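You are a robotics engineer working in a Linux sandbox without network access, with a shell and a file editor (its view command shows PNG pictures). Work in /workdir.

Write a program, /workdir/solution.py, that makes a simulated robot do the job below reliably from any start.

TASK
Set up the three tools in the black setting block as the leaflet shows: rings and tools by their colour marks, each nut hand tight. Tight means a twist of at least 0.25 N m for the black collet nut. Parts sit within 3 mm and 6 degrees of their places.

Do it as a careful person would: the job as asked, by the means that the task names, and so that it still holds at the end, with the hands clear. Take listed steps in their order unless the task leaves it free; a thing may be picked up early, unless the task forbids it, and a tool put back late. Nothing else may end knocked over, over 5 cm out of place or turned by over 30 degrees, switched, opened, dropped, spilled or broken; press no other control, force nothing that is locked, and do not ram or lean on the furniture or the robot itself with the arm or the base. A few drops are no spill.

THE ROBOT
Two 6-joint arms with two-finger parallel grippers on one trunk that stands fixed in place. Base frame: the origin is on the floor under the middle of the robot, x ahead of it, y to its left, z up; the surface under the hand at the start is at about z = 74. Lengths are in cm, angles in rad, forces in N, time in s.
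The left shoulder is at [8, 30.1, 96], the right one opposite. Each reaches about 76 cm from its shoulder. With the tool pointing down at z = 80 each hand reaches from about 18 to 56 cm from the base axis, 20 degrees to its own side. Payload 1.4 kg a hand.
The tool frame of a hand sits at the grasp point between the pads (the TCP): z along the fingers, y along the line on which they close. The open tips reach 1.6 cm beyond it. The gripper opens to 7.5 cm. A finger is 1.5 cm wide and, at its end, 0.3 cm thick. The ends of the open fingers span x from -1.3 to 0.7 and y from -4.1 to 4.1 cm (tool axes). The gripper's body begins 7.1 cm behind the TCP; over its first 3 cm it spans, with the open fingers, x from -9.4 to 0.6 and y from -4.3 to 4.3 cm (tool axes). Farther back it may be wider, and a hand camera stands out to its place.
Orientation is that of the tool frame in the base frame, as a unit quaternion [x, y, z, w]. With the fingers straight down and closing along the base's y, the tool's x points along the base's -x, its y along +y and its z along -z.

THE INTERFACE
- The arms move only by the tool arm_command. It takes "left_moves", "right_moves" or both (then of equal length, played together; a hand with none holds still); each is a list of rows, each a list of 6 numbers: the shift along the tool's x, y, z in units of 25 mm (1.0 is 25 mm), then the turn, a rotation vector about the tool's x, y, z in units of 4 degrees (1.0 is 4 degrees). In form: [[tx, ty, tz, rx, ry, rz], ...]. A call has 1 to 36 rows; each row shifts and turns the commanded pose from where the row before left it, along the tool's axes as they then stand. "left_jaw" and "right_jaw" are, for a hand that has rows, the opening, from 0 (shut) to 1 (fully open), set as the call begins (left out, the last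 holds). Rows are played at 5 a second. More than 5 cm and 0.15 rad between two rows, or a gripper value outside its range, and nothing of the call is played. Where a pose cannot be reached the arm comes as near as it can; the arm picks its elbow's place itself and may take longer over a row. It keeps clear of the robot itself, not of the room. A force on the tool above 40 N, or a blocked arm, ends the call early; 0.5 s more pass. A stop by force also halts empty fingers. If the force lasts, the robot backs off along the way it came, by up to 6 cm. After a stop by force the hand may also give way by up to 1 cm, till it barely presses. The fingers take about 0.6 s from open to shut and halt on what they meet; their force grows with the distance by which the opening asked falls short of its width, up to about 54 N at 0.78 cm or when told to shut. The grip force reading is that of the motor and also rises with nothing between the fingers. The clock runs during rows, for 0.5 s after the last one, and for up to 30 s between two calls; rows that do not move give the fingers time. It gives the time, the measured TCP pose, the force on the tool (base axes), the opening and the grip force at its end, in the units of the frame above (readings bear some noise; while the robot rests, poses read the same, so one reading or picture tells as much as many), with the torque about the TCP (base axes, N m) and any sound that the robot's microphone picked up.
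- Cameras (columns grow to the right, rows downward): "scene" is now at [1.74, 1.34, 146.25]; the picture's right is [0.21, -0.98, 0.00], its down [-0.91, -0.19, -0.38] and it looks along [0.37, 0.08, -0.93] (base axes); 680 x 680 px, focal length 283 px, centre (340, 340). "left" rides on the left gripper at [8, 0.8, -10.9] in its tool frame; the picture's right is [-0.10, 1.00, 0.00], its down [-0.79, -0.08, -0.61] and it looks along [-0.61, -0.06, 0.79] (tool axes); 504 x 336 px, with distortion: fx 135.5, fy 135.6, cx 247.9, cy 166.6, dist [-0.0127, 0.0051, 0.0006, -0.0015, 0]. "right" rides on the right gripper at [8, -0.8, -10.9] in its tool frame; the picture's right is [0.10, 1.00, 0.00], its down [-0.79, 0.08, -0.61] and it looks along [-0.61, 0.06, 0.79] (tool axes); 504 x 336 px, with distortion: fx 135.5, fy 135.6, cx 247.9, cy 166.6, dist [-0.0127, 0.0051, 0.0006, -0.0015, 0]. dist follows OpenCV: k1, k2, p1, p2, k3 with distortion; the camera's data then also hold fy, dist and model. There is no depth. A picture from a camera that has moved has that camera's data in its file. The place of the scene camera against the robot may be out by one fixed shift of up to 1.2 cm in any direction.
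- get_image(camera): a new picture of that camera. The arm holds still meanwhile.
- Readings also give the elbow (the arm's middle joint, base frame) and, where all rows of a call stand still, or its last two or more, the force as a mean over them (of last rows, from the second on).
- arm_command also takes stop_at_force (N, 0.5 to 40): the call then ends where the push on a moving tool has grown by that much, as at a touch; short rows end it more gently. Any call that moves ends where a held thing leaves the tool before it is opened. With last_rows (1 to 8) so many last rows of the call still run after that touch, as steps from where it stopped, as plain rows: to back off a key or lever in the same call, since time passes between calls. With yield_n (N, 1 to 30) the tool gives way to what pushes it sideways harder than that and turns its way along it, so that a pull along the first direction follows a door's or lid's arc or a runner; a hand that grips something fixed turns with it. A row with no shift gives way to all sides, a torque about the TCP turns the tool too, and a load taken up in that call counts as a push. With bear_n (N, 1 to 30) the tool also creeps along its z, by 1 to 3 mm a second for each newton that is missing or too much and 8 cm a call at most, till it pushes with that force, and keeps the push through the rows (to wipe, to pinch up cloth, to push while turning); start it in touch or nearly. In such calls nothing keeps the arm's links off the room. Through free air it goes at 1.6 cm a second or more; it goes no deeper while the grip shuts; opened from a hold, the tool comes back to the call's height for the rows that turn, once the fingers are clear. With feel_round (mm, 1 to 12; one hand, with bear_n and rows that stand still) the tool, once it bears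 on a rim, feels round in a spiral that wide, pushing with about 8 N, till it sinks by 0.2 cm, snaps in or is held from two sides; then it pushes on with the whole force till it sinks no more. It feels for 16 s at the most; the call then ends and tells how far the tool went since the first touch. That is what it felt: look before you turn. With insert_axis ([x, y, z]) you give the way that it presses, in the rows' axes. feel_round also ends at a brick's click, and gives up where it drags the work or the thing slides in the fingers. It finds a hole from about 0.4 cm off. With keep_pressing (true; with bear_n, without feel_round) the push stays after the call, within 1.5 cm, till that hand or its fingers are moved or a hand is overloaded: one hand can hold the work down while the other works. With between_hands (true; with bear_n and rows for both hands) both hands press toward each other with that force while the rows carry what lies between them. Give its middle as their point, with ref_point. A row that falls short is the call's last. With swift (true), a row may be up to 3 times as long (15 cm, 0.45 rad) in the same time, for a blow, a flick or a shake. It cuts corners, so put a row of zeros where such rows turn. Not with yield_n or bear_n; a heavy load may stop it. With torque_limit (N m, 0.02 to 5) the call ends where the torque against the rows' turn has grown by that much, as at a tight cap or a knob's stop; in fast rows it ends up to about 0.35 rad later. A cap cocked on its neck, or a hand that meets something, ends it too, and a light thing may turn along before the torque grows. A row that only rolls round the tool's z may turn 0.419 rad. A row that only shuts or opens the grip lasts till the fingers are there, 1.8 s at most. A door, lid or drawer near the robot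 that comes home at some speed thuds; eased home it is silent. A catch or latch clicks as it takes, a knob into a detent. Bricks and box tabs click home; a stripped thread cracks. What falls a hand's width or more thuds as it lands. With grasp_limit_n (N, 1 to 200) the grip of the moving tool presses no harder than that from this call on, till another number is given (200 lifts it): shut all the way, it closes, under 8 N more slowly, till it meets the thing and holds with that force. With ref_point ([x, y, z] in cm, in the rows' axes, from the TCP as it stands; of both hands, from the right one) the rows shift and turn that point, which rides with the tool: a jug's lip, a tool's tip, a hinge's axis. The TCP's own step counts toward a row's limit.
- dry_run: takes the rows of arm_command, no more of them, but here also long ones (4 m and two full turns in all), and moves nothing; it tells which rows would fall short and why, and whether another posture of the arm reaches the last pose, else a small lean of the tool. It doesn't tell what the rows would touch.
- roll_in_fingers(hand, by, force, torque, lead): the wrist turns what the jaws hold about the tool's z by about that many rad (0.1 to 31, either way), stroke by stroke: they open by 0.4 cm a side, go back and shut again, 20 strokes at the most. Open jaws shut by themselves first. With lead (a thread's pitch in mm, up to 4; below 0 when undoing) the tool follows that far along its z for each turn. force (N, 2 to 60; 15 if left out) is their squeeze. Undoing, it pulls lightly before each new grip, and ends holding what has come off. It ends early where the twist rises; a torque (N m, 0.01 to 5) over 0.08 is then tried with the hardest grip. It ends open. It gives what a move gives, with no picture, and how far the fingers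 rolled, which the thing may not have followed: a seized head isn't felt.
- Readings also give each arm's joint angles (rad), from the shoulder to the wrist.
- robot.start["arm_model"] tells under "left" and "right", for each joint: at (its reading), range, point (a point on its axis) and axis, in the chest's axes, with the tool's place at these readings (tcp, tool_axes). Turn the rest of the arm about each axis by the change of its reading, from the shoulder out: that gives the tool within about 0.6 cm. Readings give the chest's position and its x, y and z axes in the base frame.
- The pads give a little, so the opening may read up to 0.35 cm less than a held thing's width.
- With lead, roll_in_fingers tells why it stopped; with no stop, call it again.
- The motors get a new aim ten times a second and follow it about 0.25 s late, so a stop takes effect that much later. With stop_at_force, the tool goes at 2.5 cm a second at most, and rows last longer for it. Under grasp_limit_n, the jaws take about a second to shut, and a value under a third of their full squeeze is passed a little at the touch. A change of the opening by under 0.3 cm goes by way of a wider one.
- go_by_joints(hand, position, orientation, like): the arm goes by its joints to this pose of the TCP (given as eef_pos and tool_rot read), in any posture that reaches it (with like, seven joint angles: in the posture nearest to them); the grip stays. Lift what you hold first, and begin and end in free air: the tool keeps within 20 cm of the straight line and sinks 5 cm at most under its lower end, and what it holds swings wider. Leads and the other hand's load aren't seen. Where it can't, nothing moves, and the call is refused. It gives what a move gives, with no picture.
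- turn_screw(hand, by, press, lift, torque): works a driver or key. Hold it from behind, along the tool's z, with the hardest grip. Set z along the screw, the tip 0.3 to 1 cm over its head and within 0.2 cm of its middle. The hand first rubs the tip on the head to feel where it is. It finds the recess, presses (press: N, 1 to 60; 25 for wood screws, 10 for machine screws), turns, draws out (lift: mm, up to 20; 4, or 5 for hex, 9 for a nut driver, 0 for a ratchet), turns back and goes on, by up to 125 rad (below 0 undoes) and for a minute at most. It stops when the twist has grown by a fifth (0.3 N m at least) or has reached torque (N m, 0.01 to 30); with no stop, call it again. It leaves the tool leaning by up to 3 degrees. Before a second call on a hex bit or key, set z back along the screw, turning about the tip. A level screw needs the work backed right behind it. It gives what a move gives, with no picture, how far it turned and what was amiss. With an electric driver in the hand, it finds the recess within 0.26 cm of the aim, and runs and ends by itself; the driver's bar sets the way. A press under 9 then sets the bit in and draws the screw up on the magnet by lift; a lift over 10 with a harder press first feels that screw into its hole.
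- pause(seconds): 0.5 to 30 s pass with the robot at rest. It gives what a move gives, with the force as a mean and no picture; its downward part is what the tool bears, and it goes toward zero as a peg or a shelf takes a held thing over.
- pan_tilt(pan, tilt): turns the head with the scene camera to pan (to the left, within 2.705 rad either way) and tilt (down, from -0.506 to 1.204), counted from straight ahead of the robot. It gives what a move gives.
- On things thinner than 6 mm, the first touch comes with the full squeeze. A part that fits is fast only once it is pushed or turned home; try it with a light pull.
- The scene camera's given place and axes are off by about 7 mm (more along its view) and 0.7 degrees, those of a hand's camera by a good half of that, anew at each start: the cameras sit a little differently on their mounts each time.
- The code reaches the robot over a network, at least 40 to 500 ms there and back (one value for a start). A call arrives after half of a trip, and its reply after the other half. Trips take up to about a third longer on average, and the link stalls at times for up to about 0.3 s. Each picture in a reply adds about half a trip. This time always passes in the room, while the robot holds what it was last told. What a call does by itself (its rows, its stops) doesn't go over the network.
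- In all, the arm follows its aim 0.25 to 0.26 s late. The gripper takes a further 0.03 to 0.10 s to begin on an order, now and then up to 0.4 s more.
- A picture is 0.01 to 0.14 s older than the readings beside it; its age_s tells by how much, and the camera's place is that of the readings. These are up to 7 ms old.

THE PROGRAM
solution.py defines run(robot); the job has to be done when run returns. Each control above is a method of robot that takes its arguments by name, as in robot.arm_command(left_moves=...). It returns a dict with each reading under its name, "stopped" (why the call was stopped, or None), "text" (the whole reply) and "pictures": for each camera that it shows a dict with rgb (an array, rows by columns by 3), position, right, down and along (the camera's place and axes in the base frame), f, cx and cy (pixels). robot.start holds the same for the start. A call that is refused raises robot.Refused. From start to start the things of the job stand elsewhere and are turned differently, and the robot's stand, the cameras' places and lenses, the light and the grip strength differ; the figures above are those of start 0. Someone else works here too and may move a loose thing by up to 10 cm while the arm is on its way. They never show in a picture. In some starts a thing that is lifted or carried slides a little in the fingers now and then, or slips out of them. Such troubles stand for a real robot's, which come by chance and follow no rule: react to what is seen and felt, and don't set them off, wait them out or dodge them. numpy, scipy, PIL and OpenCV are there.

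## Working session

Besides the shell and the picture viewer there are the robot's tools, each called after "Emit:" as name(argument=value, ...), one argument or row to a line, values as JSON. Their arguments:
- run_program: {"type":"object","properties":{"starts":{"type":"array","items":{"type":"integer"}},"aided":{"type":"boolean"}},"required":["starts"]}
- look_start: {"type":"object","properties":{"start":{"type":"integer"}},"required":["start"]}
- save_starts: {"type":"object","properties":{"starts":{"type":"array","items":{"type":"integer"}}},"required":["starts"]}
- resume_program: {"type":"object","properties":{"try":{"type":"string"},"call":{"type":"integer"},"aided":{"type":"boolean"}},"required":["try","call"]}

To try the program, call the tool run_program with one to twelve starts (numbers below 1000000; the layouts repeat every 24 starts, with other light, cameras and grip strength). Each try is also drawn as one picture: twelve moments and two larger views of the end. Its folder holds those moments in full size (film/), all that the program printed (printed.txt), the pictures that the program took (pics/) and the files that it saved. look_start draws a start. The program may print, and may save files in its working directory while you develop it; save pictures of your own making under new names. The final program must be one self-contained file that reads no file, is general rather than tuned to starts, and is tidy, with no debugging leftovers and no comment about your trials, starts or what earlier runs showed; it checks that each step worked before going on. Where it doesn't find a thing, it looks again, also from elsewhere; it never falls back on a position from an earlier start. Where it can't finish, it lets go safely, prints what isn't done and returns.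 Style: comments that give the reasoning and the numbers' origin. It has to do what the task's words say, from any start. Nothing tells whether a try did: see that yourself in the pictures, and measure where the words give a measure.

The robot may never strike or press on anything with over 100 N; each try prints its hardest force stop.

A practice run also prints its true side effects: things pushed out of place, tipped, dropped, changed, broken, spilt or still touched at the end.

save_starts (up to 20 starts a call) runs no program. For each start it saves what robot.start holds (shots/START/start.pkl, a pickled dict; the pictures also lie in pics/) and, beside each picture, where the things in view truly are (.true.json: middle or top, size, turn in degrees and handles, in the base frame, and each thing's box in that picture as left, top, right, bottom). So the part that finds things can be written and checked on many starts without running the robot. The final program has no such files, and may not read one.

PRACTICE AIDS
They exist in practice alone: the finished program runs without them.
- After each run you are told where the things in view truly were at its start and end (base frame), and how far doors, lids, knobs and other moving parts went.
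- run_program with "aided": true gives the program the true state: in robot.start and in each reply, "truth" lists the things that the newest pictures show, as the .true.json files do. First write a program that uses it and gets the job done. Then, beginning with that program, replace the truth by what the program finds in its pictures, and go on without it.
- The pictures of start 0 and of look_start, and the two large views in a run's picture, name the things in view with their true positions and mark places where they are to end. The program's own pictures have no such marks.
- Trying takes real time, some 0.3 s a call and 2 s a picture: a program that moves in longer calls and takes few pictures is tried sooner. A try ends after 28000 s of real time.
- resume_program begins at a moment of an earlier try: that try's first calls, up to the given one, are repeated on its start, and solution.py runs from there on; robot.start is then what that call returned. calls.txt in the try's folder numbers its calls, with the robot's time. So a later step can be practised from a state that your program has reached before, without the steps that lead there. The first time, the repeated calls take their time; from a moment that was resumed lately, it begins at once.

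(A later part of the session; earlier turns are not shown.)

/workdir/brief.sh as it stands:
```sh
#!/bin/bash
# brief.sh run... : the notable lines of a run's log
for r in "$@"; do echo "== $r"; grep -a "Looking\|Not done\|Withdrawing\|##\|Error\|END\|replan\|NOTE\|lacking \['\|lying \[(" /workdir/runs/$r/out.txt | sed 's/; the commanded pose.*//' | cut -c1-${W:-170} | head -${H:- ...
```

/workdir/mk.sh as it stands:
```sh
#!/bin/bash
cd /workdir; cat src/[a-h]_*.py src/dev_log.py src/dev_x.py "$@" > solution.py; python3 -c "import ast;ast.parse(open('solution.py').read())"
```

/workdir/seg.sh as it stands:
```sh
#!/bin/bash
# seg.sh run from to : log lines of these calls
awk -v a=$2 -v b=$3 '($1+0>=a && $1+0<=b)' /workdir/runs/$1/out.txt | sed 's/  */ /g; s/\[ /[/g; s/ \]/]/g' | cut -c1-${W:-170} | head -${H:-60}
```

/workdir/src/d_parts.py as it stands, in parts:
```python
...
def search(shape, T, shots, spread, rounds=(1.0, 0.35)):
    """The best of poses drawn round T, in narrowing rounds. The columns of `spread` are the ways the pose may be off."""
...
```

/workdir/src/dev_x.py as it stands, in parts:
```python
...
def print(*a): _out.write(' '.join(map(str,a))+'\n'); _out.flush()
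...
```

View /tmp/m.png

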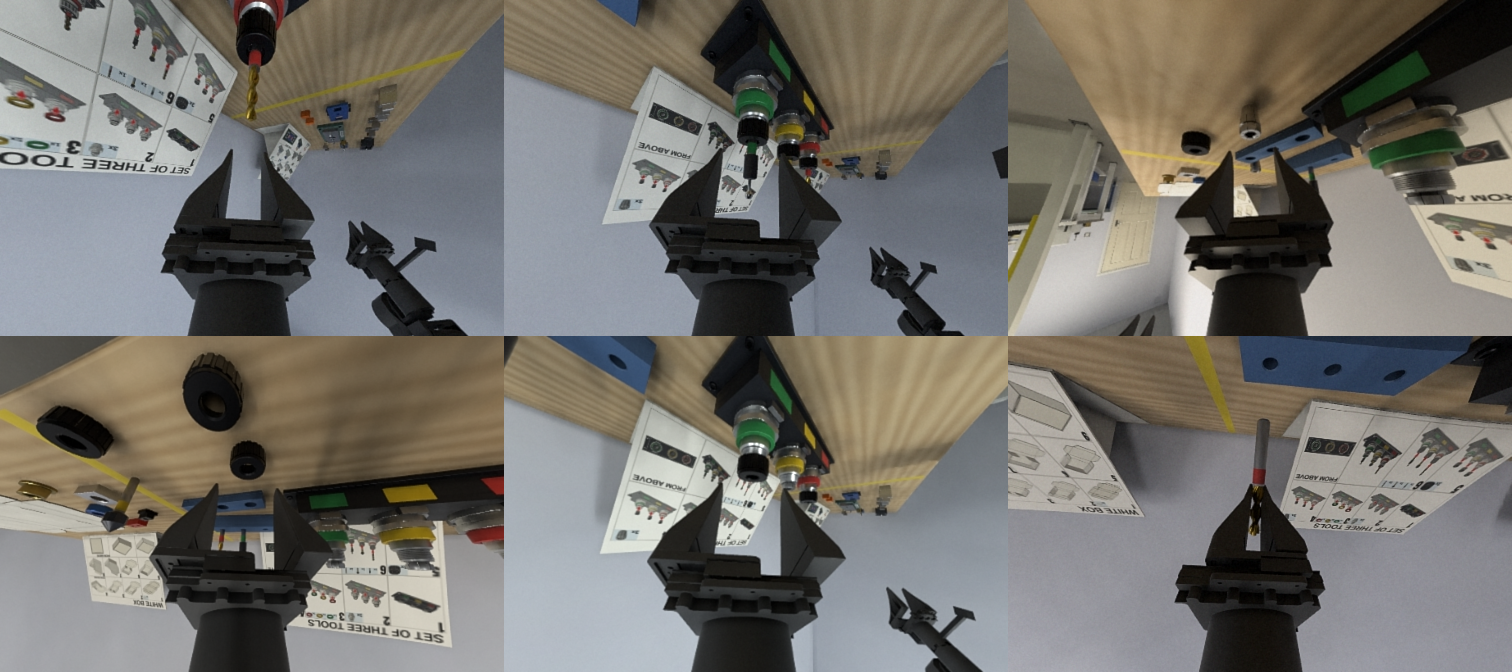

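```bash
cd /workdir && sed -n 60,140p src/dev_x.py | cut -c1-400; ./mk.sh; md5sum solution.py
```

```text
def _p1(r,job,arm,shape):
    p=_in.pop(); _say('  PUT',_truth(p.shape,p.T)) if p else _say('  NOTE inverted, opening %.2f'%job._op)
_wrap(Job,'let_go',lambda job,arm,shape:(_in.__setitem__(slice(None),[arm.part]),setattr(job,'_op',arm.opening)),_p1)
_wrap(None,'standing',after=lambda r,shape,seat,shots:(len(shots)==1 or r[1]>.15) and _say('  standing' if len(shots)==1 else '  NOTE standing',shape.name,'dz %.2f score %.2f'%r))
def _pl(r,job,routes,jaw=None,free=True,**k):
    job.robot.note(arms={a.hand:dict(way=a.way,q=a.q,T=a.true(),hold=a.hold,held=a.part and a.part.shape.name,theta=a.theta,bias=a.bias,play=a.play,wanted=a.wanted,aim=a.aim) for a in routes},origin=job.bench and job.bench.origin,free=free)
    t=job.reply['text']; x=[l for l in t.split('\n') if l and not l.startswith(('stops so','time','left_','right_','chest','head','left joints','right joints'))]
    if x: _say('  ##',' | '.join(x))
    if _in==['tighten'] and not free:
        a=list(routes)[0]; _say('    turn Mz %.2f op %.2f head %.0f F'%(job.reply[a.hand+'_ft_torque'][2],a.opening,np.degrees(np.arctan2(-a.true()[0,1],a.true()[1,1]))),np.array(job.reply[a.hand+'_wrist_force']),_truth(NUT,raised(a.true(),-1.9)))
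_wrap(Job,'play',after=_pl)
_wrap(Job,'tighten',lambda job,nut:(_ck(job),_in.__setitem__(slice(None),['tighten']),_say('TIGHTEN',nut.place)),lambda r,job,nut:(_in.clear(),_say('  TIGHT after %.0f'%np.degrees(nut.turned),_truth(NUT,nut.T))))
_wrap(None,'best_stroke',after=lambda r,*a:_say('  stroke',r[0].hand,np.degrees(r[1:])))
_wrap(Job,'withdraw',lambda job:(_in.clear(),_ck(job) if job.bench and job.bench.fixed is not None else 0,_say('WITHDRAW',job.reply['text'].split('\n')[-1][:100],[(t['name'],t['centre'],t['tilt']) for t in (job.robot.truth or []) if t.get('tilt',0)>8])))
def _s1(r,job,*a):
    B=job.bench; _say('SURVEY origin',B.origin,'lacking',[s.name for s in SHAPES if B.lacking(s)],'lying',[(p.shape.name,p.T[:3,3]) for p in B.parts if p.T[2,2]<.9],'cpu %.0f mem %d'%(_time.process_time(),_res.getrusage(0).ru_maxrss/1000))
_wrap(Job,'survey',after=_s1)
def _l1(shot,job,arm,again=True): job.robot.note(parts=[(p.shape.name,p.T,p.place) for p in job.bench.parts],C=shot.C,T=arm.true(),hand=arm.hand,opening=arm.opening,origin=job.bench.origin,hold=arm.hold if arm.part else None,held=arm.part.shape.name if arm.part else None)
_wrap(Job,'look',after=_l1)
_wrap(Job,'locate',after=lambda r,job,shot,prior:(r[2]<.5 or np.linalg.norm(r[0][3:])>.5 and len(job.bench.parts)) and _say('    locate share %.2f'%r[2],r[0][3:],np.degrees(r[0][:3])))
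_run=run
def run(robot):
    try: _run(Rec(robot))
    except Exception: print(_tb.format_exc()); _print('CRASH'); return
    _J and _say('END cpu %.0f mem %d'%(_time.process_time(),_res.getrusage(0).ru_maxrss/1000)); _print('ended')
1b2b758ae7112ddcb96bd31d8393f594  solution.py
```

Emit:
run_program(
  starts=[301,306],
  aided=true,
)

```text
start 301: the program ran to its end; ended at 1327 s after 511 calls; force stops 0; side effects: none; picture: runs/044_start301/film.png
truly, at the start (base frame, cm): bare collet chuck middle [32.9, 39.0, 78.9], turned -43.0 degrees; red marker ring middle [33.2, 21.8, 74.7], turned -9.0 degrees; spring collet middle [39.6, -1.8, 75.7], turned -62.0 degrees; twist drill middle [53.0, -32.6, 80.2], turned 3.0 degrees; bare collet chuck middle [56.5, 16.5, 78.9], turned 171.0 degrees; yellow marker ring middle [41.5, 11.9, 74.7], turned 61.0 degrees; spring collet middle [40.7, 3.0, 75.7], turned 92.0 degrees; countersink middle [28.9, -28.6, 78.3], turned -171.0 degrees; bare collet chuck middle [50.0, 27.0, 78.9], turned -14.0 degrees; green marker ring middle [48.0, 36.2, 74.7], turned -97.0 degrees; spring collet middle [33.0, -13.1, 75.7], turned 170.0 degrees; edge finder middle [52.7, -27.1, 80.1], turned 3.0 degrees; black collet nut middle [41.1, -10.0, 75.2], turned -134.0 degrees; black collet nut middle [27.0, -13.6, 75.2], turned 52.0 degrees; black collet nut middle [34.6, -29.5, 75.2], turned 68.0 degrees; square flange middle [37.9, -45.1, 74.8], turned -95.0 degrees
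truly, at the end (base frame, cm): bare collet chuck middle [49.4, 13.9, 79.9], turned -90.0 degrees; red marker ring middle [49.4, 13.9, 81.5], turned -7.0 degrees; twist drill middle [49.4, 14.0, 88.1], turned 53.0 degrees; bare collet chuck middle [49.4, 3.9, 79.9], turned 89.0 degrees; yellow marker ring middle [49.4, 3.9, 81.5], turned 30.0 degrees; countersink middle [49.3, 3.9, 86.7], turned -121.0 degrees; bare collet chuck middle [49.4, -6.1, 79.9], turned -90.0 degrees; green marker ring middle [49.3, -6.1, 81.5], turned -146.0 degrees; edge finder middle [49.4, -6.1, 88.0], turned 43.0 degrees; black collet nut middle [49.4, 3.9, 85.1], turned -137.0 degrees; black collet nut middle [49.4, 13.9, 85.1], turned 81.0 degrees; black collet nut middle [49.4, -6.1, 85.1], turned -31.0 degrees; aluminium gripper finger middle [33.9, 57.9, 77.1], turned -90.0 degrees; blue gripper cover middle [44.9, 56.9, 75.6], turned -90.0 degrees; aluminium gripper finger middle [33.9, 50.9, 77.1], turned -90.0 degrees; toothed steel jaw middle [33.9, 69.0, 76.2], turned -90.0 degrees
ended

start 306: the program ran to its end; ended at 1449 s after 588 calls; force stops 0; side effects: none; picture: runs/044_start306/film.png
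truly, at the start (base frame, cm): bare collet chuck middle [63.7, 14.3, 78.9], turned -98.0 degrees; red marker ring middle [47.9, 26.1, 74.7], turned -137.0 degrees; spring collet middle [39.2, -23.5, 75.7], turned -44.0 degrees; twist drill middle [62.6, -31.1, 80.2], turned 3.0 degrees; bare collet chuck middle [54.4, 39.2, 78.9], turned 57.0 degrees; yellow marker ring middle [44.9, 11.1, 74.7], turned 129.0 degrees; spring collet middle [45.9, 2.6, 75.7], turned 160.0 degrees; countersink middle [38.4, -17.0, 78.3], turned -104.0 degrees; bare collet chuck middle [61.2, 24.9, 78.9], turned -143.0 degrees; green marker ring middle [39.6, 39.0, 74.7], turned -102.0 degrees; spring collet middle [33.5, -6.8, 75.7], turned 108.0 degrees; edge finder middle [62.4, -25.6, 80.1], turned 3.0 degrees; black collet nut middle [35.7, 0.0, 75.2], turned 155.0 degrees; black collet nut middle [42.5, -9.2, 75.2], turned 68.0 degrees; black collet nut middle [44.8, -37.6, 75.2], turned 113.0 degrees; square flange middle [42.9, -45.1, 74.8], turned -95.0 degrees
truly, at the end (base frame, cm): bare collet chuck middle [54.4, -6.1, 79.9], turned -91.0 degrees; red marker ring middle [54.4, 14.0, 81.5], turned -146.0 degrees; twist drill middle [54.4, 14.0, 88.1], turned 42.0 degrees; bare collet chuck middle [54.4, 13.9, 79.9], turned 89.0 degrees; yellow marker ring middle [54.4, 4.0, 81.5], turned 117.0 degrees; countersink middle [54.5, 4.0, 86.7], turned -74.0 degrees; bare collet chuck middle [54.4, 3.9, 79.9], turned -91.0 degrees; green marker ring middle [54.4, -6.1, 81.5], turned -101.0 degrees; edge finder middle [54.4, -6.1, 88.0], turned 42.0 degrees; black collet nut middle [54.4, 13.9, 85.1], turned 167.0 degrees; black collet nut middle [54.4, -6.1, 85.1], turned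 35.0 degrees; black collet nut middle [54.4, 3.9, 85.1], turned 159.0 degrees; aluminium gripper finger middle [38.9, 57.9, 77.1], turned -90.0 degrees; toothed steel jaw middle [38.9, 69.0, 76.2], turned -90.0 degrees; aluminium gripper finger middle [38.9, 50.9, 77.1], turned -90.0 degrees; brass bush middle [38.9, -54.1, 75.0], turned -90.0 degrees
ended
```

```bash
cd /workdir && cp old/final_040.py solution.py && md5sum solution.py && ./brief.sh 044_start301 044_start306
```

```text
25e06590839ba435fd9ce41c9890c476  solution.py
== 044_start301
 255  624.3   ## stopped in row 16 (left hand): the torque grew by the amount asked
 322  849.5   ## stopped in row 4 (left hand): the torque grew by the amount asked
 390 1076.1   ## stopped in row 14 (right hand): the torque grew by the amount asked
 511 1326.8 END cpu 31 mem 367
== 044_start306
 332  774.9   ## stopped in row 14 (left hand): the torque grew by the amount asked
 401  980.1   ## stopped in row 18 (right hand): the torque grew by the amount asked
 468 1195.6   ## stopped in row 18 (left hand): the torque grew by the amount asked
 588 1449.3 END cpu 34 mem 366
```

```bash
cd /workdir && W=130 H=90 ./seg.sh 044_start301 455 511 | grep -v "locate"; grep -a -c "turn Mz" runs/044_start301/out.txt; python3 - <<'E'
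import re,glob,numpy as np
# largest force reading while turning nuts, per dev run
for f in sorted(glob.glob('/workdir/runs/0[34]*/out.txt')):
    F=[]
    for l in open(f,errors='ignore'):
        m=re.search(r'turn Mz\s*(\S+) op (\S+) head (\S+) F \[([^\]]*)\]',l)
        if m: F.append(np.linalg.norm([float(x) for x in m.group(4).split()]))
    if F: print(f.split('/')[-2],len(F),'max %.0f p95 %.0f'%(max(F),np.percentile(F,95)),end=' | ')
E
```

```text
 458 1232.0 crept 4 [-0.02 0.22 0.32]
 459 1234.1 down cmd 2.40 foot [-0.09 0.06 2.1] F [1.5 1.1 0.2] true-est [0.09 -0.05 -0.] tilt 0/0
 460 1236.3 down cmd -0.10 foot [-0.02 0.04 0.07] F [4. 2.8 1.1] true-est [0.04 -0.02 0.03] tilt 0/0
 463 1241.8 PUT true-est [0. 0.1 -0.] tilt 0/0
 464 1241.8 standing twist drill dz -0.19 score 0.50
 464 1241.8 TIGHTEN green
 464 1241.8 stroke right [42. 120. -60.]
 468 1250.7 turn Mz 0.06 op 4.06 head 44 F [-3.5 -2.4 0.4] true-est [-0.33 -0.23 1.53] tilt 0/138
 469 1251.9 turn Mz 0.14 op 4.06 head 41 F [3.1 0.2 -0.1] true-est [-0.26 -0.19 1.53] tilt 0/137
 470 1253.1 turn Mz 0.32 op 4.06 head 40 F [3.2 -1.1 -0.7] true-est [-0.29 -0.15 1.53] tilt 0/137
 471 1254.3 turn Mz 0.32 op 4.04 head 37 F [5.2 1.3 -2.5] true-est [-0.32 -0.2 1.44] tilt 0/137
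 472 1255.5 turn Mz 0.39 op 4.04 head 35 F [4.8 0. -0.5] true-est [-0.32 -0.14 1.49] tilt 0/137
 473 1256.8 turn Mz 0.55 op 4.04 head 33 F [3.9 -0.5 0.4] true-est [-0.28 -0.1 1.54] tilt 0/137
 474 1258.0 turn Mz 0.64 op 4.04 head 30 F [1.6 -1.8 -0.7] true-est [-0.25 -0.18 1.48] tilt 0/137
 475 1259.6 turn Mz -0.11 op 4.04 head 34 F [2.4 1.4 -2.6] true-est [-0.35 -0.22 1.49] tilt 0/137
 480 1265.9 standing edge finder dz -0.06 score 0.68
 480 1265.9 TIGHT after 1476 true-est [0. 0. -0.] tilt 0/0
 480 1265.9 TIGHTEN yellow
 480 1265.9 stroke left [42. 50. -70.]
 485 1284.1 turn Mz 0.06 op 4.08 head 4 F [-0.5 0.2 -0.3] true-est [0.1 0.01 2.19] tilt 0/138
 486 1285.3 turn Mz 0.10 op 4.08 head 2 F [3. -2.9 -1.6] true-est [-0.01 0.02 2.13] tilt 0/138
 487 1286.5 turn Mz 0.43 op 4.08 head 1 F [2.8 -2.1 -1.6] true-est [0.03 0.06 2.17] tilt 0/138
 488 1287.7 turn Mz 0.60 op 4.09 head -1 F [2.2 -4.5 -1.7] true-est [0.07 -0.02 2.15] tilt 0/138
 489 1289.4 turn Mz -0.11 op 4.09 head 1 F [-0.1 0.7 0.1] true-est [0.13 0.09 2.18] tilt 0/139
 494 1295.5 standing countersink dz -0.07 score 0.56
 494 1295.5 TIGHT after 1488 true-est [0. 0. -0.] tilt 0/0
 494 1295.5 TIGHTEN red
 494 1295.5 stroke left [42. 70. -110.]
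 498 1304.5 turn Mz 0.07 op 4.04 head -6 F [-3.4 0.5 0.5] true-est [-0.11 0.04 1.84] tilt 0/138
 499 1305.8 turn Mz 0.10 op 4.04 head -8 F [2.8 -2.6 -2.1] true-est [-0.11 0.06 1.85] tilt 0/138
 500 1307.0 turn Mz 0.47 op 4.04 head -9 F [2.6 -3. -0.5] true-est [-0.16 0.08 1.79] tilt 0/138
 501 1308.2 turn Mz 0.47 op 4.04 head -12 F [3.4 -3.8 -0.4] true-est [-0.12 0.08 1.96] tilt 0/138
 502 1309.4 turn Mz 0.72 op 4.04 head -14 F [2.1 -3.4 -0.4] true-est [-0.17 0.03 1.92] tilt 0/138
 503 1311.1 turn Mz -0.09 op 4.04 head -11 F [-2.5 1.6 -0.3] true-est [-0.21 -0. 1.79] tilt 0/138
 508 1317.2 standing twist drill dz -0.04 score 0.47
 508 1317.2 TIGHT after 1476 true-est [0. 0. -0.] tilt 0/0
 508 1317.2 WITHDRAW head pan, tilt: [0.0, 1.002] []
 511 1326.8 END cpu 31 mem 367
106
030_start173 93 max 10 p95 8 | 030_start180 121 max 12 p95 8 | 030_start183 137 max 8 p95 6 | 030_start186 110 max 10 p95 7 | 030_start187 123 max 10 p95 7 | 030_start188 107 max 12 p95 10 | 030_start189 106 max 9 p95 7 | 031_start189 27 max 10 p95 7 | 032_start173 108 max 10 p95 8 | 032_start199 123 max 10 p95 8 | 032_start214 94 max 8 p95 7 | 032_start48 101 max 11 p95 6 | 032_start52 104 max 12 p95 7 | 033_start191 98 max 10 p95 7 | 033_start205 106 max 10 p95 7 | 033_start212 108 max 11 p95 10 | 033_start218 100 max 9 p95 6 | 033_start223 124 max 10 p95 7 | 033_start226 103 max 9 p95 7 | 033_start231 133 max 9 p95 7 | 033_start235 107 max 11 p95 7 | 035_start252 123 max 12 p95 9 | 035_start255 140 max 9 p95 7 | 044_start301 106 max 8 p95 6 | 044_start306 105 max 10 p95 9 | 
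```

```bash
cd /workdir && cat > solution.py <<'E'
def run(robot):
    print(robot.start["text"][:1500])
    r = robot.get_image(camera="right")
    print([(t["name"], t["centre"], t.get("yaw")) for t in (r.get("truth") or []) if "nut" in t["name"] or "chuck" in t["name"]])
E
```

```text
(no output)
```

Emit:
resume_program(
  try="042_start301",
  call=488,
  aided=true,
)

```text
start 301: the program ran to its end; ended at 1281 s after 1 calls; force stops 0; side effects: ts finder is still touched; picture: runs/045_start301/film.png
truly, at the start (base frame, cm): bare collet chuck middle [32.9, 39.0, 78.9], turned -43.0 degrees; red marker ring middle [33.2, 21.8, 74.7], turned -9.0 degrees; spring collet middle [39.6, -1.8, 75.7], turned -62.0 degrees; twist drill middle [53.0, -32.6, 80.2], turned 3.0 degrees; bare collet chuck middle [56.5, 16.5, 78.9], turned 171.0 degrees; yellow marker ring middle [41.5, 11.9, 74.7], turned 61.0 degrees; spring collet middle [40.7, 3.0, 75.7], turned 92.0 degrees; countersink middle [28.9, -28.6, 78.3], turned -171.0 degrees; bare collet chuck middle [50.0, 27.0, 78.9], turned -14.0 degrees; green marker ring middle [48.0, 36.2, 74.7], turned -97.0 degrees; spring collet middle [33.0, -13.1, 75.7], turned 170.0 degrees; edge finder middle [52.7, -27.1, 80.1], turned 3.0 degrees; black collet nut middle [41.1, -10.0, 75.2], turned -134.0 degrees; black collet nut middle [27.0, -13.6, 75.2], turned 52.0 degrees; black collet nut middle [34.6, -29.5, 75.2], turned 68.0 degrees; square flange middle [37.9, -45.1, 74.8], turned -95.0 degrees
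truly, at the end (base frame, cm): bare collet chuck middle [49.4, 13.9, 79.9], turned -90.0 degrees; red marker ring middle [49.3, 13.9, 81.5], turned -9.0 degrees; spring collet middle [49.4, -6.1, 84.1], turned -84.0 degrees; twist drill middle [49.4, 14.0, 88.1], turned 53.0 degrees; bare collet chuck middle [49.4, 3.9, 79.9], turned 90.0 degrees; yellow marker ring middle [49.4, 3.9, 81.5], turned 32.0 degrees; spring collet middle [49.4, 3.9, 84.1], turned 122.0 degrees; countersink middle [49.4, 3.9, 86.7], turned -120.0 degrees; bare collet chuck middle [49.4, -6.1, 79.9], turned -93.0 degrees; green marker ring middle [49.4, -6.1, 81.5], turned -149.0 degrees; spring collet middle [49.4, 14.0, 84.1], turned -152.0 degrees; edge finder middle [49.4, -6.2, 88.0], turned 18.0 degrees; black collet nut middle [49.4, 3.9, 85.1], turned 151.0 degrees; black collet nut middle [49.4, 13.9, 85.1], turned 87.0 degrees; black collet nut middle [49.4, -6.1, 85.1], turned -33.0 degrees; collet stand middle [45.9, -24.1, 74.8], turned -90.0 degrees
time: 1280.2
left_eef_pos: [39.08, 62.62, 112.75]
left_tool_rot: [-0.347, 0.796, 0.202, 0.452]
left_wrist_force: [0.4, 0.1, 0.4]
left_ft_torque: [0.03, -0.05, 0.04]
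left_opening: 4.5
left_grip_force: 0.0
left_joint angles: [-0.757, 0.061, 0.0, 1.492, 0.552, 1.635, 0.028]
left_elbow: [8.62, 32.49, 122.31]
right_eef_pos: [50.21, -5.13, 89.06]
right_tool_rot: [-0.054, 0.907, 0.029, 0.416]
right_wrist_force: [-0.4, -2.1, 1.7]
right_ft_torque: [0.02, -0.09, 0.06]
right_opening: 1.52
right_grip_force: 55.1
right_joint angles: [0.599, 0.468, 0.0, 1.803, 0.068, 1.92, 0.33]
right_elbow: [17.51, -22.19, 119.61]
right joints allow a turn about the tool's z of: [1.745, -2.443]
chest position: [0.0, 0.01, 96.01]
chest axes: [[1.0, 0.0, 0.0], [0.0, 1.0, 0.0], [0.0, 0.0, 1.0]]
head pan, tilt: [0.002, 1.0]
[('bare collet chuck', [49.4, 13.9, 79.9], -90.0), ('bare collet chuck', [49.4, 3.9, 79.9], 90.0), ('bare collet chuck', [49.4, -6.1, 79.9], -93.0), ('black collet nut', [49.4, 3.9, 85.1], 151.0), ('black collet nut', [49.4, 13.9, 85.1], 87.0), ('black collet nut', [49.4, -6.1, 85.1], -33.0)]
```

Emit:
resume_program(
  try="042_start301",
  call=491,
  aided=true,
)

```text
start 301: the program ran to its end; ended at 1290 s after 1 calls; force stops 0; side effects: ts nut2 is still touched; picture: runs/046_start301/film.png
truly, at the start (base frame, cm): bare collet chuck middle [32.9, 39.0, 78.9], turned -43.0 degrees; red marker ring middle [33.2, 21.8, 74.7], turned -9.0 degrees; spring collet middle [39.6, -1.8, 75.7], turned -62.0 degrees; twist drill middle [53.0, -32.6, 80.2], turned 3.0 degrees; bare collet chuck middle [56.5, 16.5, 78.9], turned 171.0 degrees; yellow marker ring middle [41.5, 11.9, 74.7], turned 61.0 degrees; spring collet middle [40.7, 3.0, 75.7], turned 92.0 degrees; countersink middle [28.9, -28.6, 78.3], turned -171.0 degrees; bare collet chuck middle [50.0, 27.0, 78.9], turned -14.0 degrees; green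 marker ring middle [48.0, 36.2, 74.7], turned -97.0 degrees; spring collet middle [33.0, -13.1, 75.7], turned 170.0 degrees; edge finder middle [52.7, -27.1, 80.1], turned 3.0 degrees; black collet nut middle [41.1, -10.0, 75.2], turned -134.0 degrees; black collet nut middle [27.0, -13.6, 75.2], turned 52.0 degrees; black collet nut middle [34.6, -29.5, 75.2], turned 68.0 degrees; square flange middle [37.9, -45.1, 74.8], turned -95.0 degrees
truly, at the end (base frame, cm): bare collet chuck middle [49.4, 13.9, 79.9], turned -90.0 degrees; red marker ring middle [49.3, 13.9, 81.5], turned -9.0 degrees; twist drill middle [49.4, 14.0, 88.1], turned 53.0 degrees; bare collet chuck middle [49.4, 3.9, 79.9], turned 90.0 degrees; yellow marker ring middle [49.4, 3.9, 81.5], turned 32.0 degrees; countersink middle [49.4, 3.9, 86.7], turned -120.0 degrees; bare collet chuck middle [49.4, -6.1, 79.9], turned -89.0 degrees; green marker ring middle [49.4, -6.1, 81.5], turned -144.0 degrees; edge finder middle [49.3, -6.1, 88.0], turned 22.0 degrees; black collet nut middle [49.4, 3.9, 85.1], turned 151.0 degrees; black collet nut middle [49.4, 13.9, 85.1], turned 87.0 degrees; black collet nut middle [49.4, -6.1, 85.1], turned -29.0 degrees; collet stand middle [45.9, -24.1, 74.8], turned -90.0 degrees; tool stand middle [52.7, -27.1, 75.5], turned -87.0 degrees; tool setting leaflet middle [72.3, 4.4, 87.3], turned -92.0 degrees; aluminium gripper finger middle [33.9, 57.9, 77.1], turned -90.0 degrees
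time: 1289.0
left_eef_pos: [39.1, 62.6, 112.77]
left_tool_rot: [-0.347, 0.796, 0.203, 0.453]
left_wrist_force: [0.3, 0.3, 1.1]
left_ft_torque: [0.0, -0.02, 0.01]
left_opening: 4.5
left_grip_force: 0.0
left_joint angles: [-0.757, 0.061, 0.0, 1.492, 0.552, 1.635, 0.028]
left_elbow: [8.62, 32.49, 122.41]
right_eef_pos: [49.91, -5.52, 86.5]
right_tool_rot: [0.826, -0.431, -0.284, -0.227]
right_wrist_force: [-8.6, -0.4, -1.0]
right_ft_torque: [-0.17, -0.04, -0.18]
right_opening: 4.07
right_grip_force: 37.1
right_joint angles: [0.346, 1.026, 0.0, 0.808, 1.37, 0.829, -1.859]
right_elbow: [29.11, -21.69, 109.71]
right joints allow a turn about the tool's z of: [0.349, -0.175]
chest position: [0.0, 0.01, 96.01]
chest axes: [[1.0, 0.0, 0.0], [0.0, 1.0, 0.0], [0.0, 0.0, 1.0]]
head pan, tilt: [0.002, 1.0]
stopped in row 2 (right hand): the torque grew by the amount asked; the commanded pose is now the measured one
[('bare collet chuck', [49.4, 13.9, 79.9], -90.0), ('bare collet chuck', [49.4, 3.9, 79.9], 90.0), ('bare collet chuck', [49.4, -6.1, 79.9], -89.0), ('black collet nut', [49.4, 3.9, 85.1], 151.0), ('black collet nut', [49.4, 13.9, 85.1], 87.0), ('black collet nut', [49.4, -6.1, 85.1], -29.0)]
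```

Emit:
resume_program(
  try="042_start301",
  call=492,
  aided=true,
)

```text
start 301: the program ran to its end; ended at 1291 s after 1 calls; force stops 1, the hardest at 40 N; side effects: ts nut2 is still touched; picture: runs/047_start301/film.png
truly, at the start (base frame, cm): bare collet chuck middle [32.9, 39.0, 78.9], turned -43.0 degrees; red marker ring middle [33.2, 21.8, 74.7], turned -9.0 degrees; spring collet middle [39.6, -1.8, 75.7], turned -62.0 degrees; twist drill middle [53.0, -32.6, 80.2], turned 3.0 degrees; bare collet chuck middle [56.5, 16.5, 78.9], turned 171.0 degrees; yellow marker ring middle [41.5, 11.9, 74.7], turned 61.0 degrees; spring collet middle [40.7, 3.0, 75.7], turned 92.0 degrees; countersink middle [28.9, -28.6, 78.3], turned -171.0 degrees; bare collet chuck middle [50.0, 27.0, 78.9], turned -14.0 degrees; green marker ring middle [48.0, 36.2, 74.7], turned -97.0 degrees; spring collet middle [33.0, -13.1, 75.7], turned 170.0 degrees; edge finder middle [52.7, -27.1, 80.1], turned 3.0 degrees; black collet nut middle [41.1, -10.0, 75.2], turned -134.0 degrees; black collet nut middle [27.0, -13.6, 75.2], turned 52.0 degrees; black collet nut middle [34.6, -29.5, 75.2], turned 68.0 degrees; square flange middle [37.9, -45.1, 74.8], turned -95.0 degrees
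truly, at the end (base frame, cm): bare collet chuck middle [49.4, 13.9, 79.9], turned -90.0 degrees; red marker ring middle [49.3, 13.9, 81.5], turned -9.0 degrees; twist drill middle [49.4, 14.0, 88.1], turned 53.0 degrees; bare collet chuck middle [49.4, 3.9, 79.9], turned 90.0 degrees; yellow marker ring middle [49.4, 3.9, 81.5], turned 32.0 degrees; countersink middle [49.4, 3.9, 86.7], turned -120.0 degrees; bare collet chuck middle [49.5, -6.0, 80.0], turned -89.0 degrees; green marker ring middle [49.5, -6.0, 81.6], turned -144.0 degrees; edge finder middle [49.8, -6.0, 88.1], turned 22.0 degrees; black collet nut middle [49.4, 3.9, 85.1], turned 151.0 degrees; black collet nut middle [49.4, 13.9, 85.1], turned 87.0 degrees; black collet nut middle [49.7, -6.0, 85.2], turned -29.0 degrees; collet stand middle [45.9, -24.1, 74.8], turned -90.0 degrees; tool stand middle [52.7, -27.1, 75.5], turned -87.0 degrees; tool setting leaflet middle [72.3, 4.4, 87.3], turned -92.0 degrees; aluminium gripper finger middle [33.9, 57.9, 77.1], turned -90.0 degrees
time: 1290.4
left_eef_pos: [39.16, 62.55, 112.76]
left_tool_rot: [-0.346, 0.796, 0.203, 0.453]
left_wrist_force: [-0.1, 0.2, 1.3]
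left_ft_torque: [-0.01, 0.01, -0.01]
left_opening: 4.5
left_grip_force: 0.0
left_joint angles: [-0.756, 0.061, 0.0, 1.492, 0.552, 1.637, 0.028]
left_elbow: [8.62, 32.49, 122.31]
right_eef_pos: [50.42, -5.18, 86.57]
right_tool_rot: [0.819, -0.452, -0.282, -0.215]
right_wrist_force: [7.1, 1.6, 1.9]
right_ft_torque: [0.07, -0.31, -0.22]
right_opening: 4.08
right_grip_force: 38.0
right_joint angles: [0.356, 1.08, 0.0, 0.698, 1.417, 0.846, -1.798]
right_elbow: [29.71, -21.19, 108.41]
right joints allow a turn about the tool's z of: [0.175, -0.175]
chest position: [0.0, 0.01, 96.01]
chest axes: [[1.0, 0.0, 0.0], [0.0, 1.0, 0.0], [0.0, 0.0, 1.0]]
head pan, tilt: [0.002, 1.0]
stops so far: 1, the hardest at 40 N
stopped in row 3 (right hand): the force on the tool passed its limit at 40 N (the readings are from after the stop); the commanded pose is now the measured one
[('bare collet chuck', [49.4, 13.9, 79.9], -90.0), ('bare collet chuck', [49.4, 3.9, 79.9], 90.0), ('bare collet chuck', [49.5, -6.0, 80.0], -89.0), ('black collet nut', [49.4, 3.9, 85.1], 151.0), ('black collet nut', [49.4, 13.9, 85.1], 87.0), ('black collet nut', [49.7, -6.0, 85.2], -29.0)]
```

```bash
cd /workdir && cp old/final_040.py solution.py && md5sum solution.py; ls runs | tail -4
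```

```text
25e06590839ba435fd9ce41c9890c476  solution.py
044_start306
045_start301
046_start301
047_start301
```

```bash
cd /workdir && cat > solution.py <<'E'
def run(robot):
    print("\n".join(l for l in robot.start["text"].split("\n") if not l.startswith(("left_", "chest", "head"))))
E
```

```text
(no output)
```

Emit:
resume_program(
  try="042_start301",
  call=474,
)

```text
start 301: the program ran to its end; ended at 1263 s after 0 calls; force stops 0; side effects: ts nut2 is still touched; picture: runs/048_start301/film.png
truly, at the start (base frame, cm): bare collet chuck middle [32.9, 39.0, 78.9], turned -43.0 degrees; red marker ring middle [33.2, 21.8, 74.7], turned -9.0 degrees; spring collet middle [39.6, -1.8, 75.7], turned -62.0 degrees; twist drill middle [53.0, -32.6, 80.2], turned 3.0 degrees; bare collet chuck middle [56.5, 16.5, 78.9], turned 171.0 degrees; yellow marker ring middle [41.5, 11.9, 74.7], turned 61.0 degrees; spring collet middle [40.7, 3.0, 75.7], turned 92.0 degrees; countersink middle [28.9, -28.6, 78.3], turned -171.0 degrees; bare collet chuck middle [50.0, 27.0, 78.9], turned -14.0 degrees; green marker ring middle [48.0, 36.2, 74.7], turned -97.0 degrees; spring collet middle [33.0, -13.1, 75.7], turned 170.0 degrees; edge finder middle [52.7, -27.1, 80.1], turned 3.0 degrees; black collet nut middle [41.1, -10.0, 75.2], turned -134.0 degrees; black collet nut middle [27.0, -13.6, 75.2], turned 52.0 degrees; black collet nut middle [34.6, -29.5, 75.2], turned 68.0 degrees; square flange middle [37.9, -45.1, 74.8], turned -95.0 degrees
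truly, at the end (base frame, cm): bare collet chuck middle [49.4, 13.9, 79.9], turned -90.0 degrees; red marker ring middle [49.3, 13.9, 81.5], turned -9.0 degrees; spring collet middle [49.4, -6.1, 84.1], turned -81.0 degrees; twist drill middle [49.4, 14.0, 88.1], turned 53.0 degrees; bare collet chuck middle [49.4, 3.9, 79.9], turned 90.0 degrees; yellow marker ring middle [49.4, 3.9, 81.5], turned 32.0 degrees; spring collet middle [49.4, 3.9, 84.1], turned 122.0 degrees; countersink middle [49.4, 3.9, 86.7], turned -120.0 degrees; bare collet chuck middle [49.4, -6.1, 79.9], turned -90.0 degrees; green marker ring middle [49.4, -6.1, 81.5], turned -146.0 degrees; spring collet middle [49.4, 14.0, 84.1], turned -152.0 degrees; edge finder middle [49.4, -6.1, 88.0], turned 43.0 degrees; black collet nut middle [49.4, 3.9, 85.1], turned 151.0 degrees; black collet nut middle [49.4, 13.9, 85.1], turned 87.0 degrees; black collet nut middle [49.4, -6.1, 85.1], turned -29.0 degrees; collet stand middle [45.9, -24.1, 74.8], turned -90.0 degrees
time: 1263.2
right_eef_pos: [49.38, -5.34, 88.23]
right_tool_rot: [-0.387, 0.83, 0.131, 0.38]
right_wrist_force: [-0.9, -0.5, 1.7]
right_mean force: [-0.86, -0.72, 1.55]
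right_ft_torque: [0.01, 0.04, 0.08]
right_opening: 4.0
right_grip_force: 55.0
right_joint angles: [0.471, 0.443, 0.0, 1.864, 0.028, 1.353, -0.309]
right_elbow: [17.9, -24.0, 119.81]
right joints allow a turn about the tool's z of: [2.443, -1.745]
```

Emit:
resume_program(
  try="042_start301",
  call=477,
)

```text
start 301: the program ran to its end; ended at 1267 s after 0 calls; force stops 0; side effects: ts nut2 is still touched; picture: runs/049_start301/film.png
truly, at the start (base frame, cm): bare collet chuck middle [32.9, 39.0, 78.9], turned -43.0 degrees; red marker ring middle [33.2, 21.8, 74.7], turned -9.0 degrees; spring collet middle [39.6, -1.8, 75.7], turned -62.0 degrees; twist drill middle [53.0, -32.6, 80.2], turned 3.0 degrees; bare collet chuck middle [56.5, 16.5, 78.9], turned 171.0 degrees; yellow marker ring middle [41.5, 11.9, 74.7], turned 61.0 degrees; spring collet middle [40.7, 3.0, 75.7], turned 92.0 degrees; countersink middle [28.9, -28.6, 78.3], turned -171.0 degrees; bare collet chuck middle [50.0, 27.0, 78.9], turned -14.0 degrees; green marker ring middle [48.0, 36.2, 74.7], turned -97.0 degrees; spring collet middle [33.0, -13.1, 75.7], turned 170.0 degrees; edge finder middle [52.7, -27.1, 80.1], turned 3.0 degrees; black collet nut middle [41.1, -10.0, 75.2], turned -134.0 degrees; black collet nut middle [27.0, -13.6, 75.2], turned 52.0 degrees; black collet nut middle [34.6, -29.5, 75.2], turned 68.0 degrees; square flange middle [37.9, -45.1, 74.8], turned -95.0 degrees
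truly, at the end (base frame, cm): bare collet chuck middle [49.4, 13.9, 79.9], turned -90.0 degrees; red marker ring middle [49.3, 13.9, 81.5], turned -9.0 degrees; twist drill middle [49.4, 14.0, 88.1], turned 53.0 degrees; bare collet chuck middle [49.4, 3.9, 79.9], turned 90.0 degrees; yellow marker ring middle [49.4, 3.9, 81.5], turned 32.0 degrees; countersink middle [49.4, 3.9, 86.7], turned -120.0 degrees; bare collet chuck middle [49.4, -6.1, 79.9], turned -93.0 degrees; green marker ring middle [49.4, -6.1, 81.5], turned -149.0 degrees; edge finder middle [49.4, -6.1, 88.0], turned 40.0 degrees; black collet nut middle [49.4, 3.9, 85.1], turned 151.0 degrees; black collet nut middle [49.4, 13.9, 85.1], turned 87.0 degrees; black collet nut middle [49.4, -6.1, 85.1], turned -33.0 degrees; collet stand middle [45.9, -24.1, 74.8], turned -90.0 degrees; tool stand middle [52.7, -27.1, 75.5], turned -87.0 degrees; tool setting leaflet middle [72.3, 4.4, 87.3], turned -92.0 degrees; aluminium gripper finger middle [33.9, 57.9, 77.1], turned -90.0 degrees
time: 1266.8
right_eef_pos: [49.3, -5.24, 88.27]
right_tool_rot: [-0.34, 0.846, 0.113, 0.394]
right_wrist_force: [2.8, 0.1, 1.2]
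right_ft_torque: [-0.03, -0.06, 0.5]
right_opening: 4.0
right_grip_force: 55.1
right_joint angles: [0.497, 0.428, 0.0, 1.901, -0.026, 1.447, -0.215]
right_elbow: [17.41, -23.79, 120.01]
right joints allow a turn about the tool's z of: [2.269, -1.92]
```

Emit:
resume_program(
  try="042_start301",
  call=481,
)

```text
start 301: the program ran to its end; ended at 1272 s after 0 calls; force stops 0; side effects: ts finder is still touched; picture: runs/050_start301/film.png
truly, at the start (base frame, cm): bare collet chuck middle [32.9, 39.0, 78.9], turned -43.0 degrees; red marker ring middle [33.2, 21.8, 74.7], turned -9.0 degrees; spring collet middle [39.6, -1.8, 75.7], turned -62.0 degrees; twist drill middle [53.0, -32.6, 80.2], turned 3.0 degrees; bare collet chuck middle [56.5, 16.5, 78.9], turned 171.0 degrees; yellow marker ring middle [41.5, 11.9, 74.7], turned 61.0 degrees; spring collet middle [40.7, 3.0, 75.7], turned 92.0 degrees; countersink middle [28.9, -28.6, 78.3], turned -171.0 degrees; bare collet chuck middle [50.0, 27.0, 78.9], turned -14.0 degrees; green marker ring middle [48.0, 36.2, 74.7], turned -97.0 degrees; spring collet middle [33.0, -13.1, 75.7], turned 170.0 degrees; edge finder middle [52.7, -27.1, 80.1], turned 3.0 degrees; black collet nut middle [41.1, -10.0, 75.2], turned -134.0 degrees; black collet nut middle [27.0, -13.6, 75.2], turned 52.0 degrees; black collet nut middle [34.6, -29.5, 75.2], turned 68.0 degrees; square flange middle [37.9, -45.1, 74.8], turned -95.0 degrees
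truly, at the end (base frame, cm): bare collet chuck middle [49.4, 13.9, 79.9], turned -90.0 degrees; red marker ring middle [49.3, 13.9, 81.5], turned -9.0 degrees; twist drill middle [49.4, 14.0, 88.1], turned 53.0 degrees; bare collet chuck middle [49.4, 3.9, 79.9], turned 90.0 degrees; yellow marker ring middle [49.4, 3.9, 81.5], turned 32.0 degrees; countersink middle [49.4, 3.9, 86.7], turned -120.0 degrees; bare collet chuck middle [49.4, -6.1, 79.9], turned -93.0 degrees; green marker ring middle [49.4, -6.1, 81.5], turned -149.0 degrees; edge finder middle [49.3, -6.1, 88.0], turned 39.0 degrees; black collet nut middle [49.4, 3.9, 85.1], turned 151.0 degrees; black collet nut middle [49.4, 13.9, 85.1], turned 87.0 degrees; black collet nut middle [49.4, -6.1, 85.1], turned -33.0 degrees; collet stand middle [45.9, -24.1, 74.8], turned -90.0 degrees; tool setting leaflet middle [72.3, 4.4, 87.3], turned -92.0 degrees; tool stand middle [52.7, -27.1, 75.5], turned -87.0 degrees; aluminium gripper finger middle [33.9, 57.9, 77.1], turned -90.0 degrees
time: 1271.7
right_eef_pos: [50.18, -4.7, 89.23]
right_tool_rot: [-0.23, 0.874, 0.086, 0.42]
right_wrist_force: [1.0, -0.1, 0.1]
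right_ft_torque: [0.07, -0.12, 0.08]
right_opening: 1.52
right_grip_force: 55.1
right_joint angles: [0.541, 0.429, 0.0, 1.883, -0.058, 1.635, -0.003]
right_elbow: [17.11, -23.29, 120.01]
right joints allow a turn about the tool's z of: [2.094, -2.094]
```

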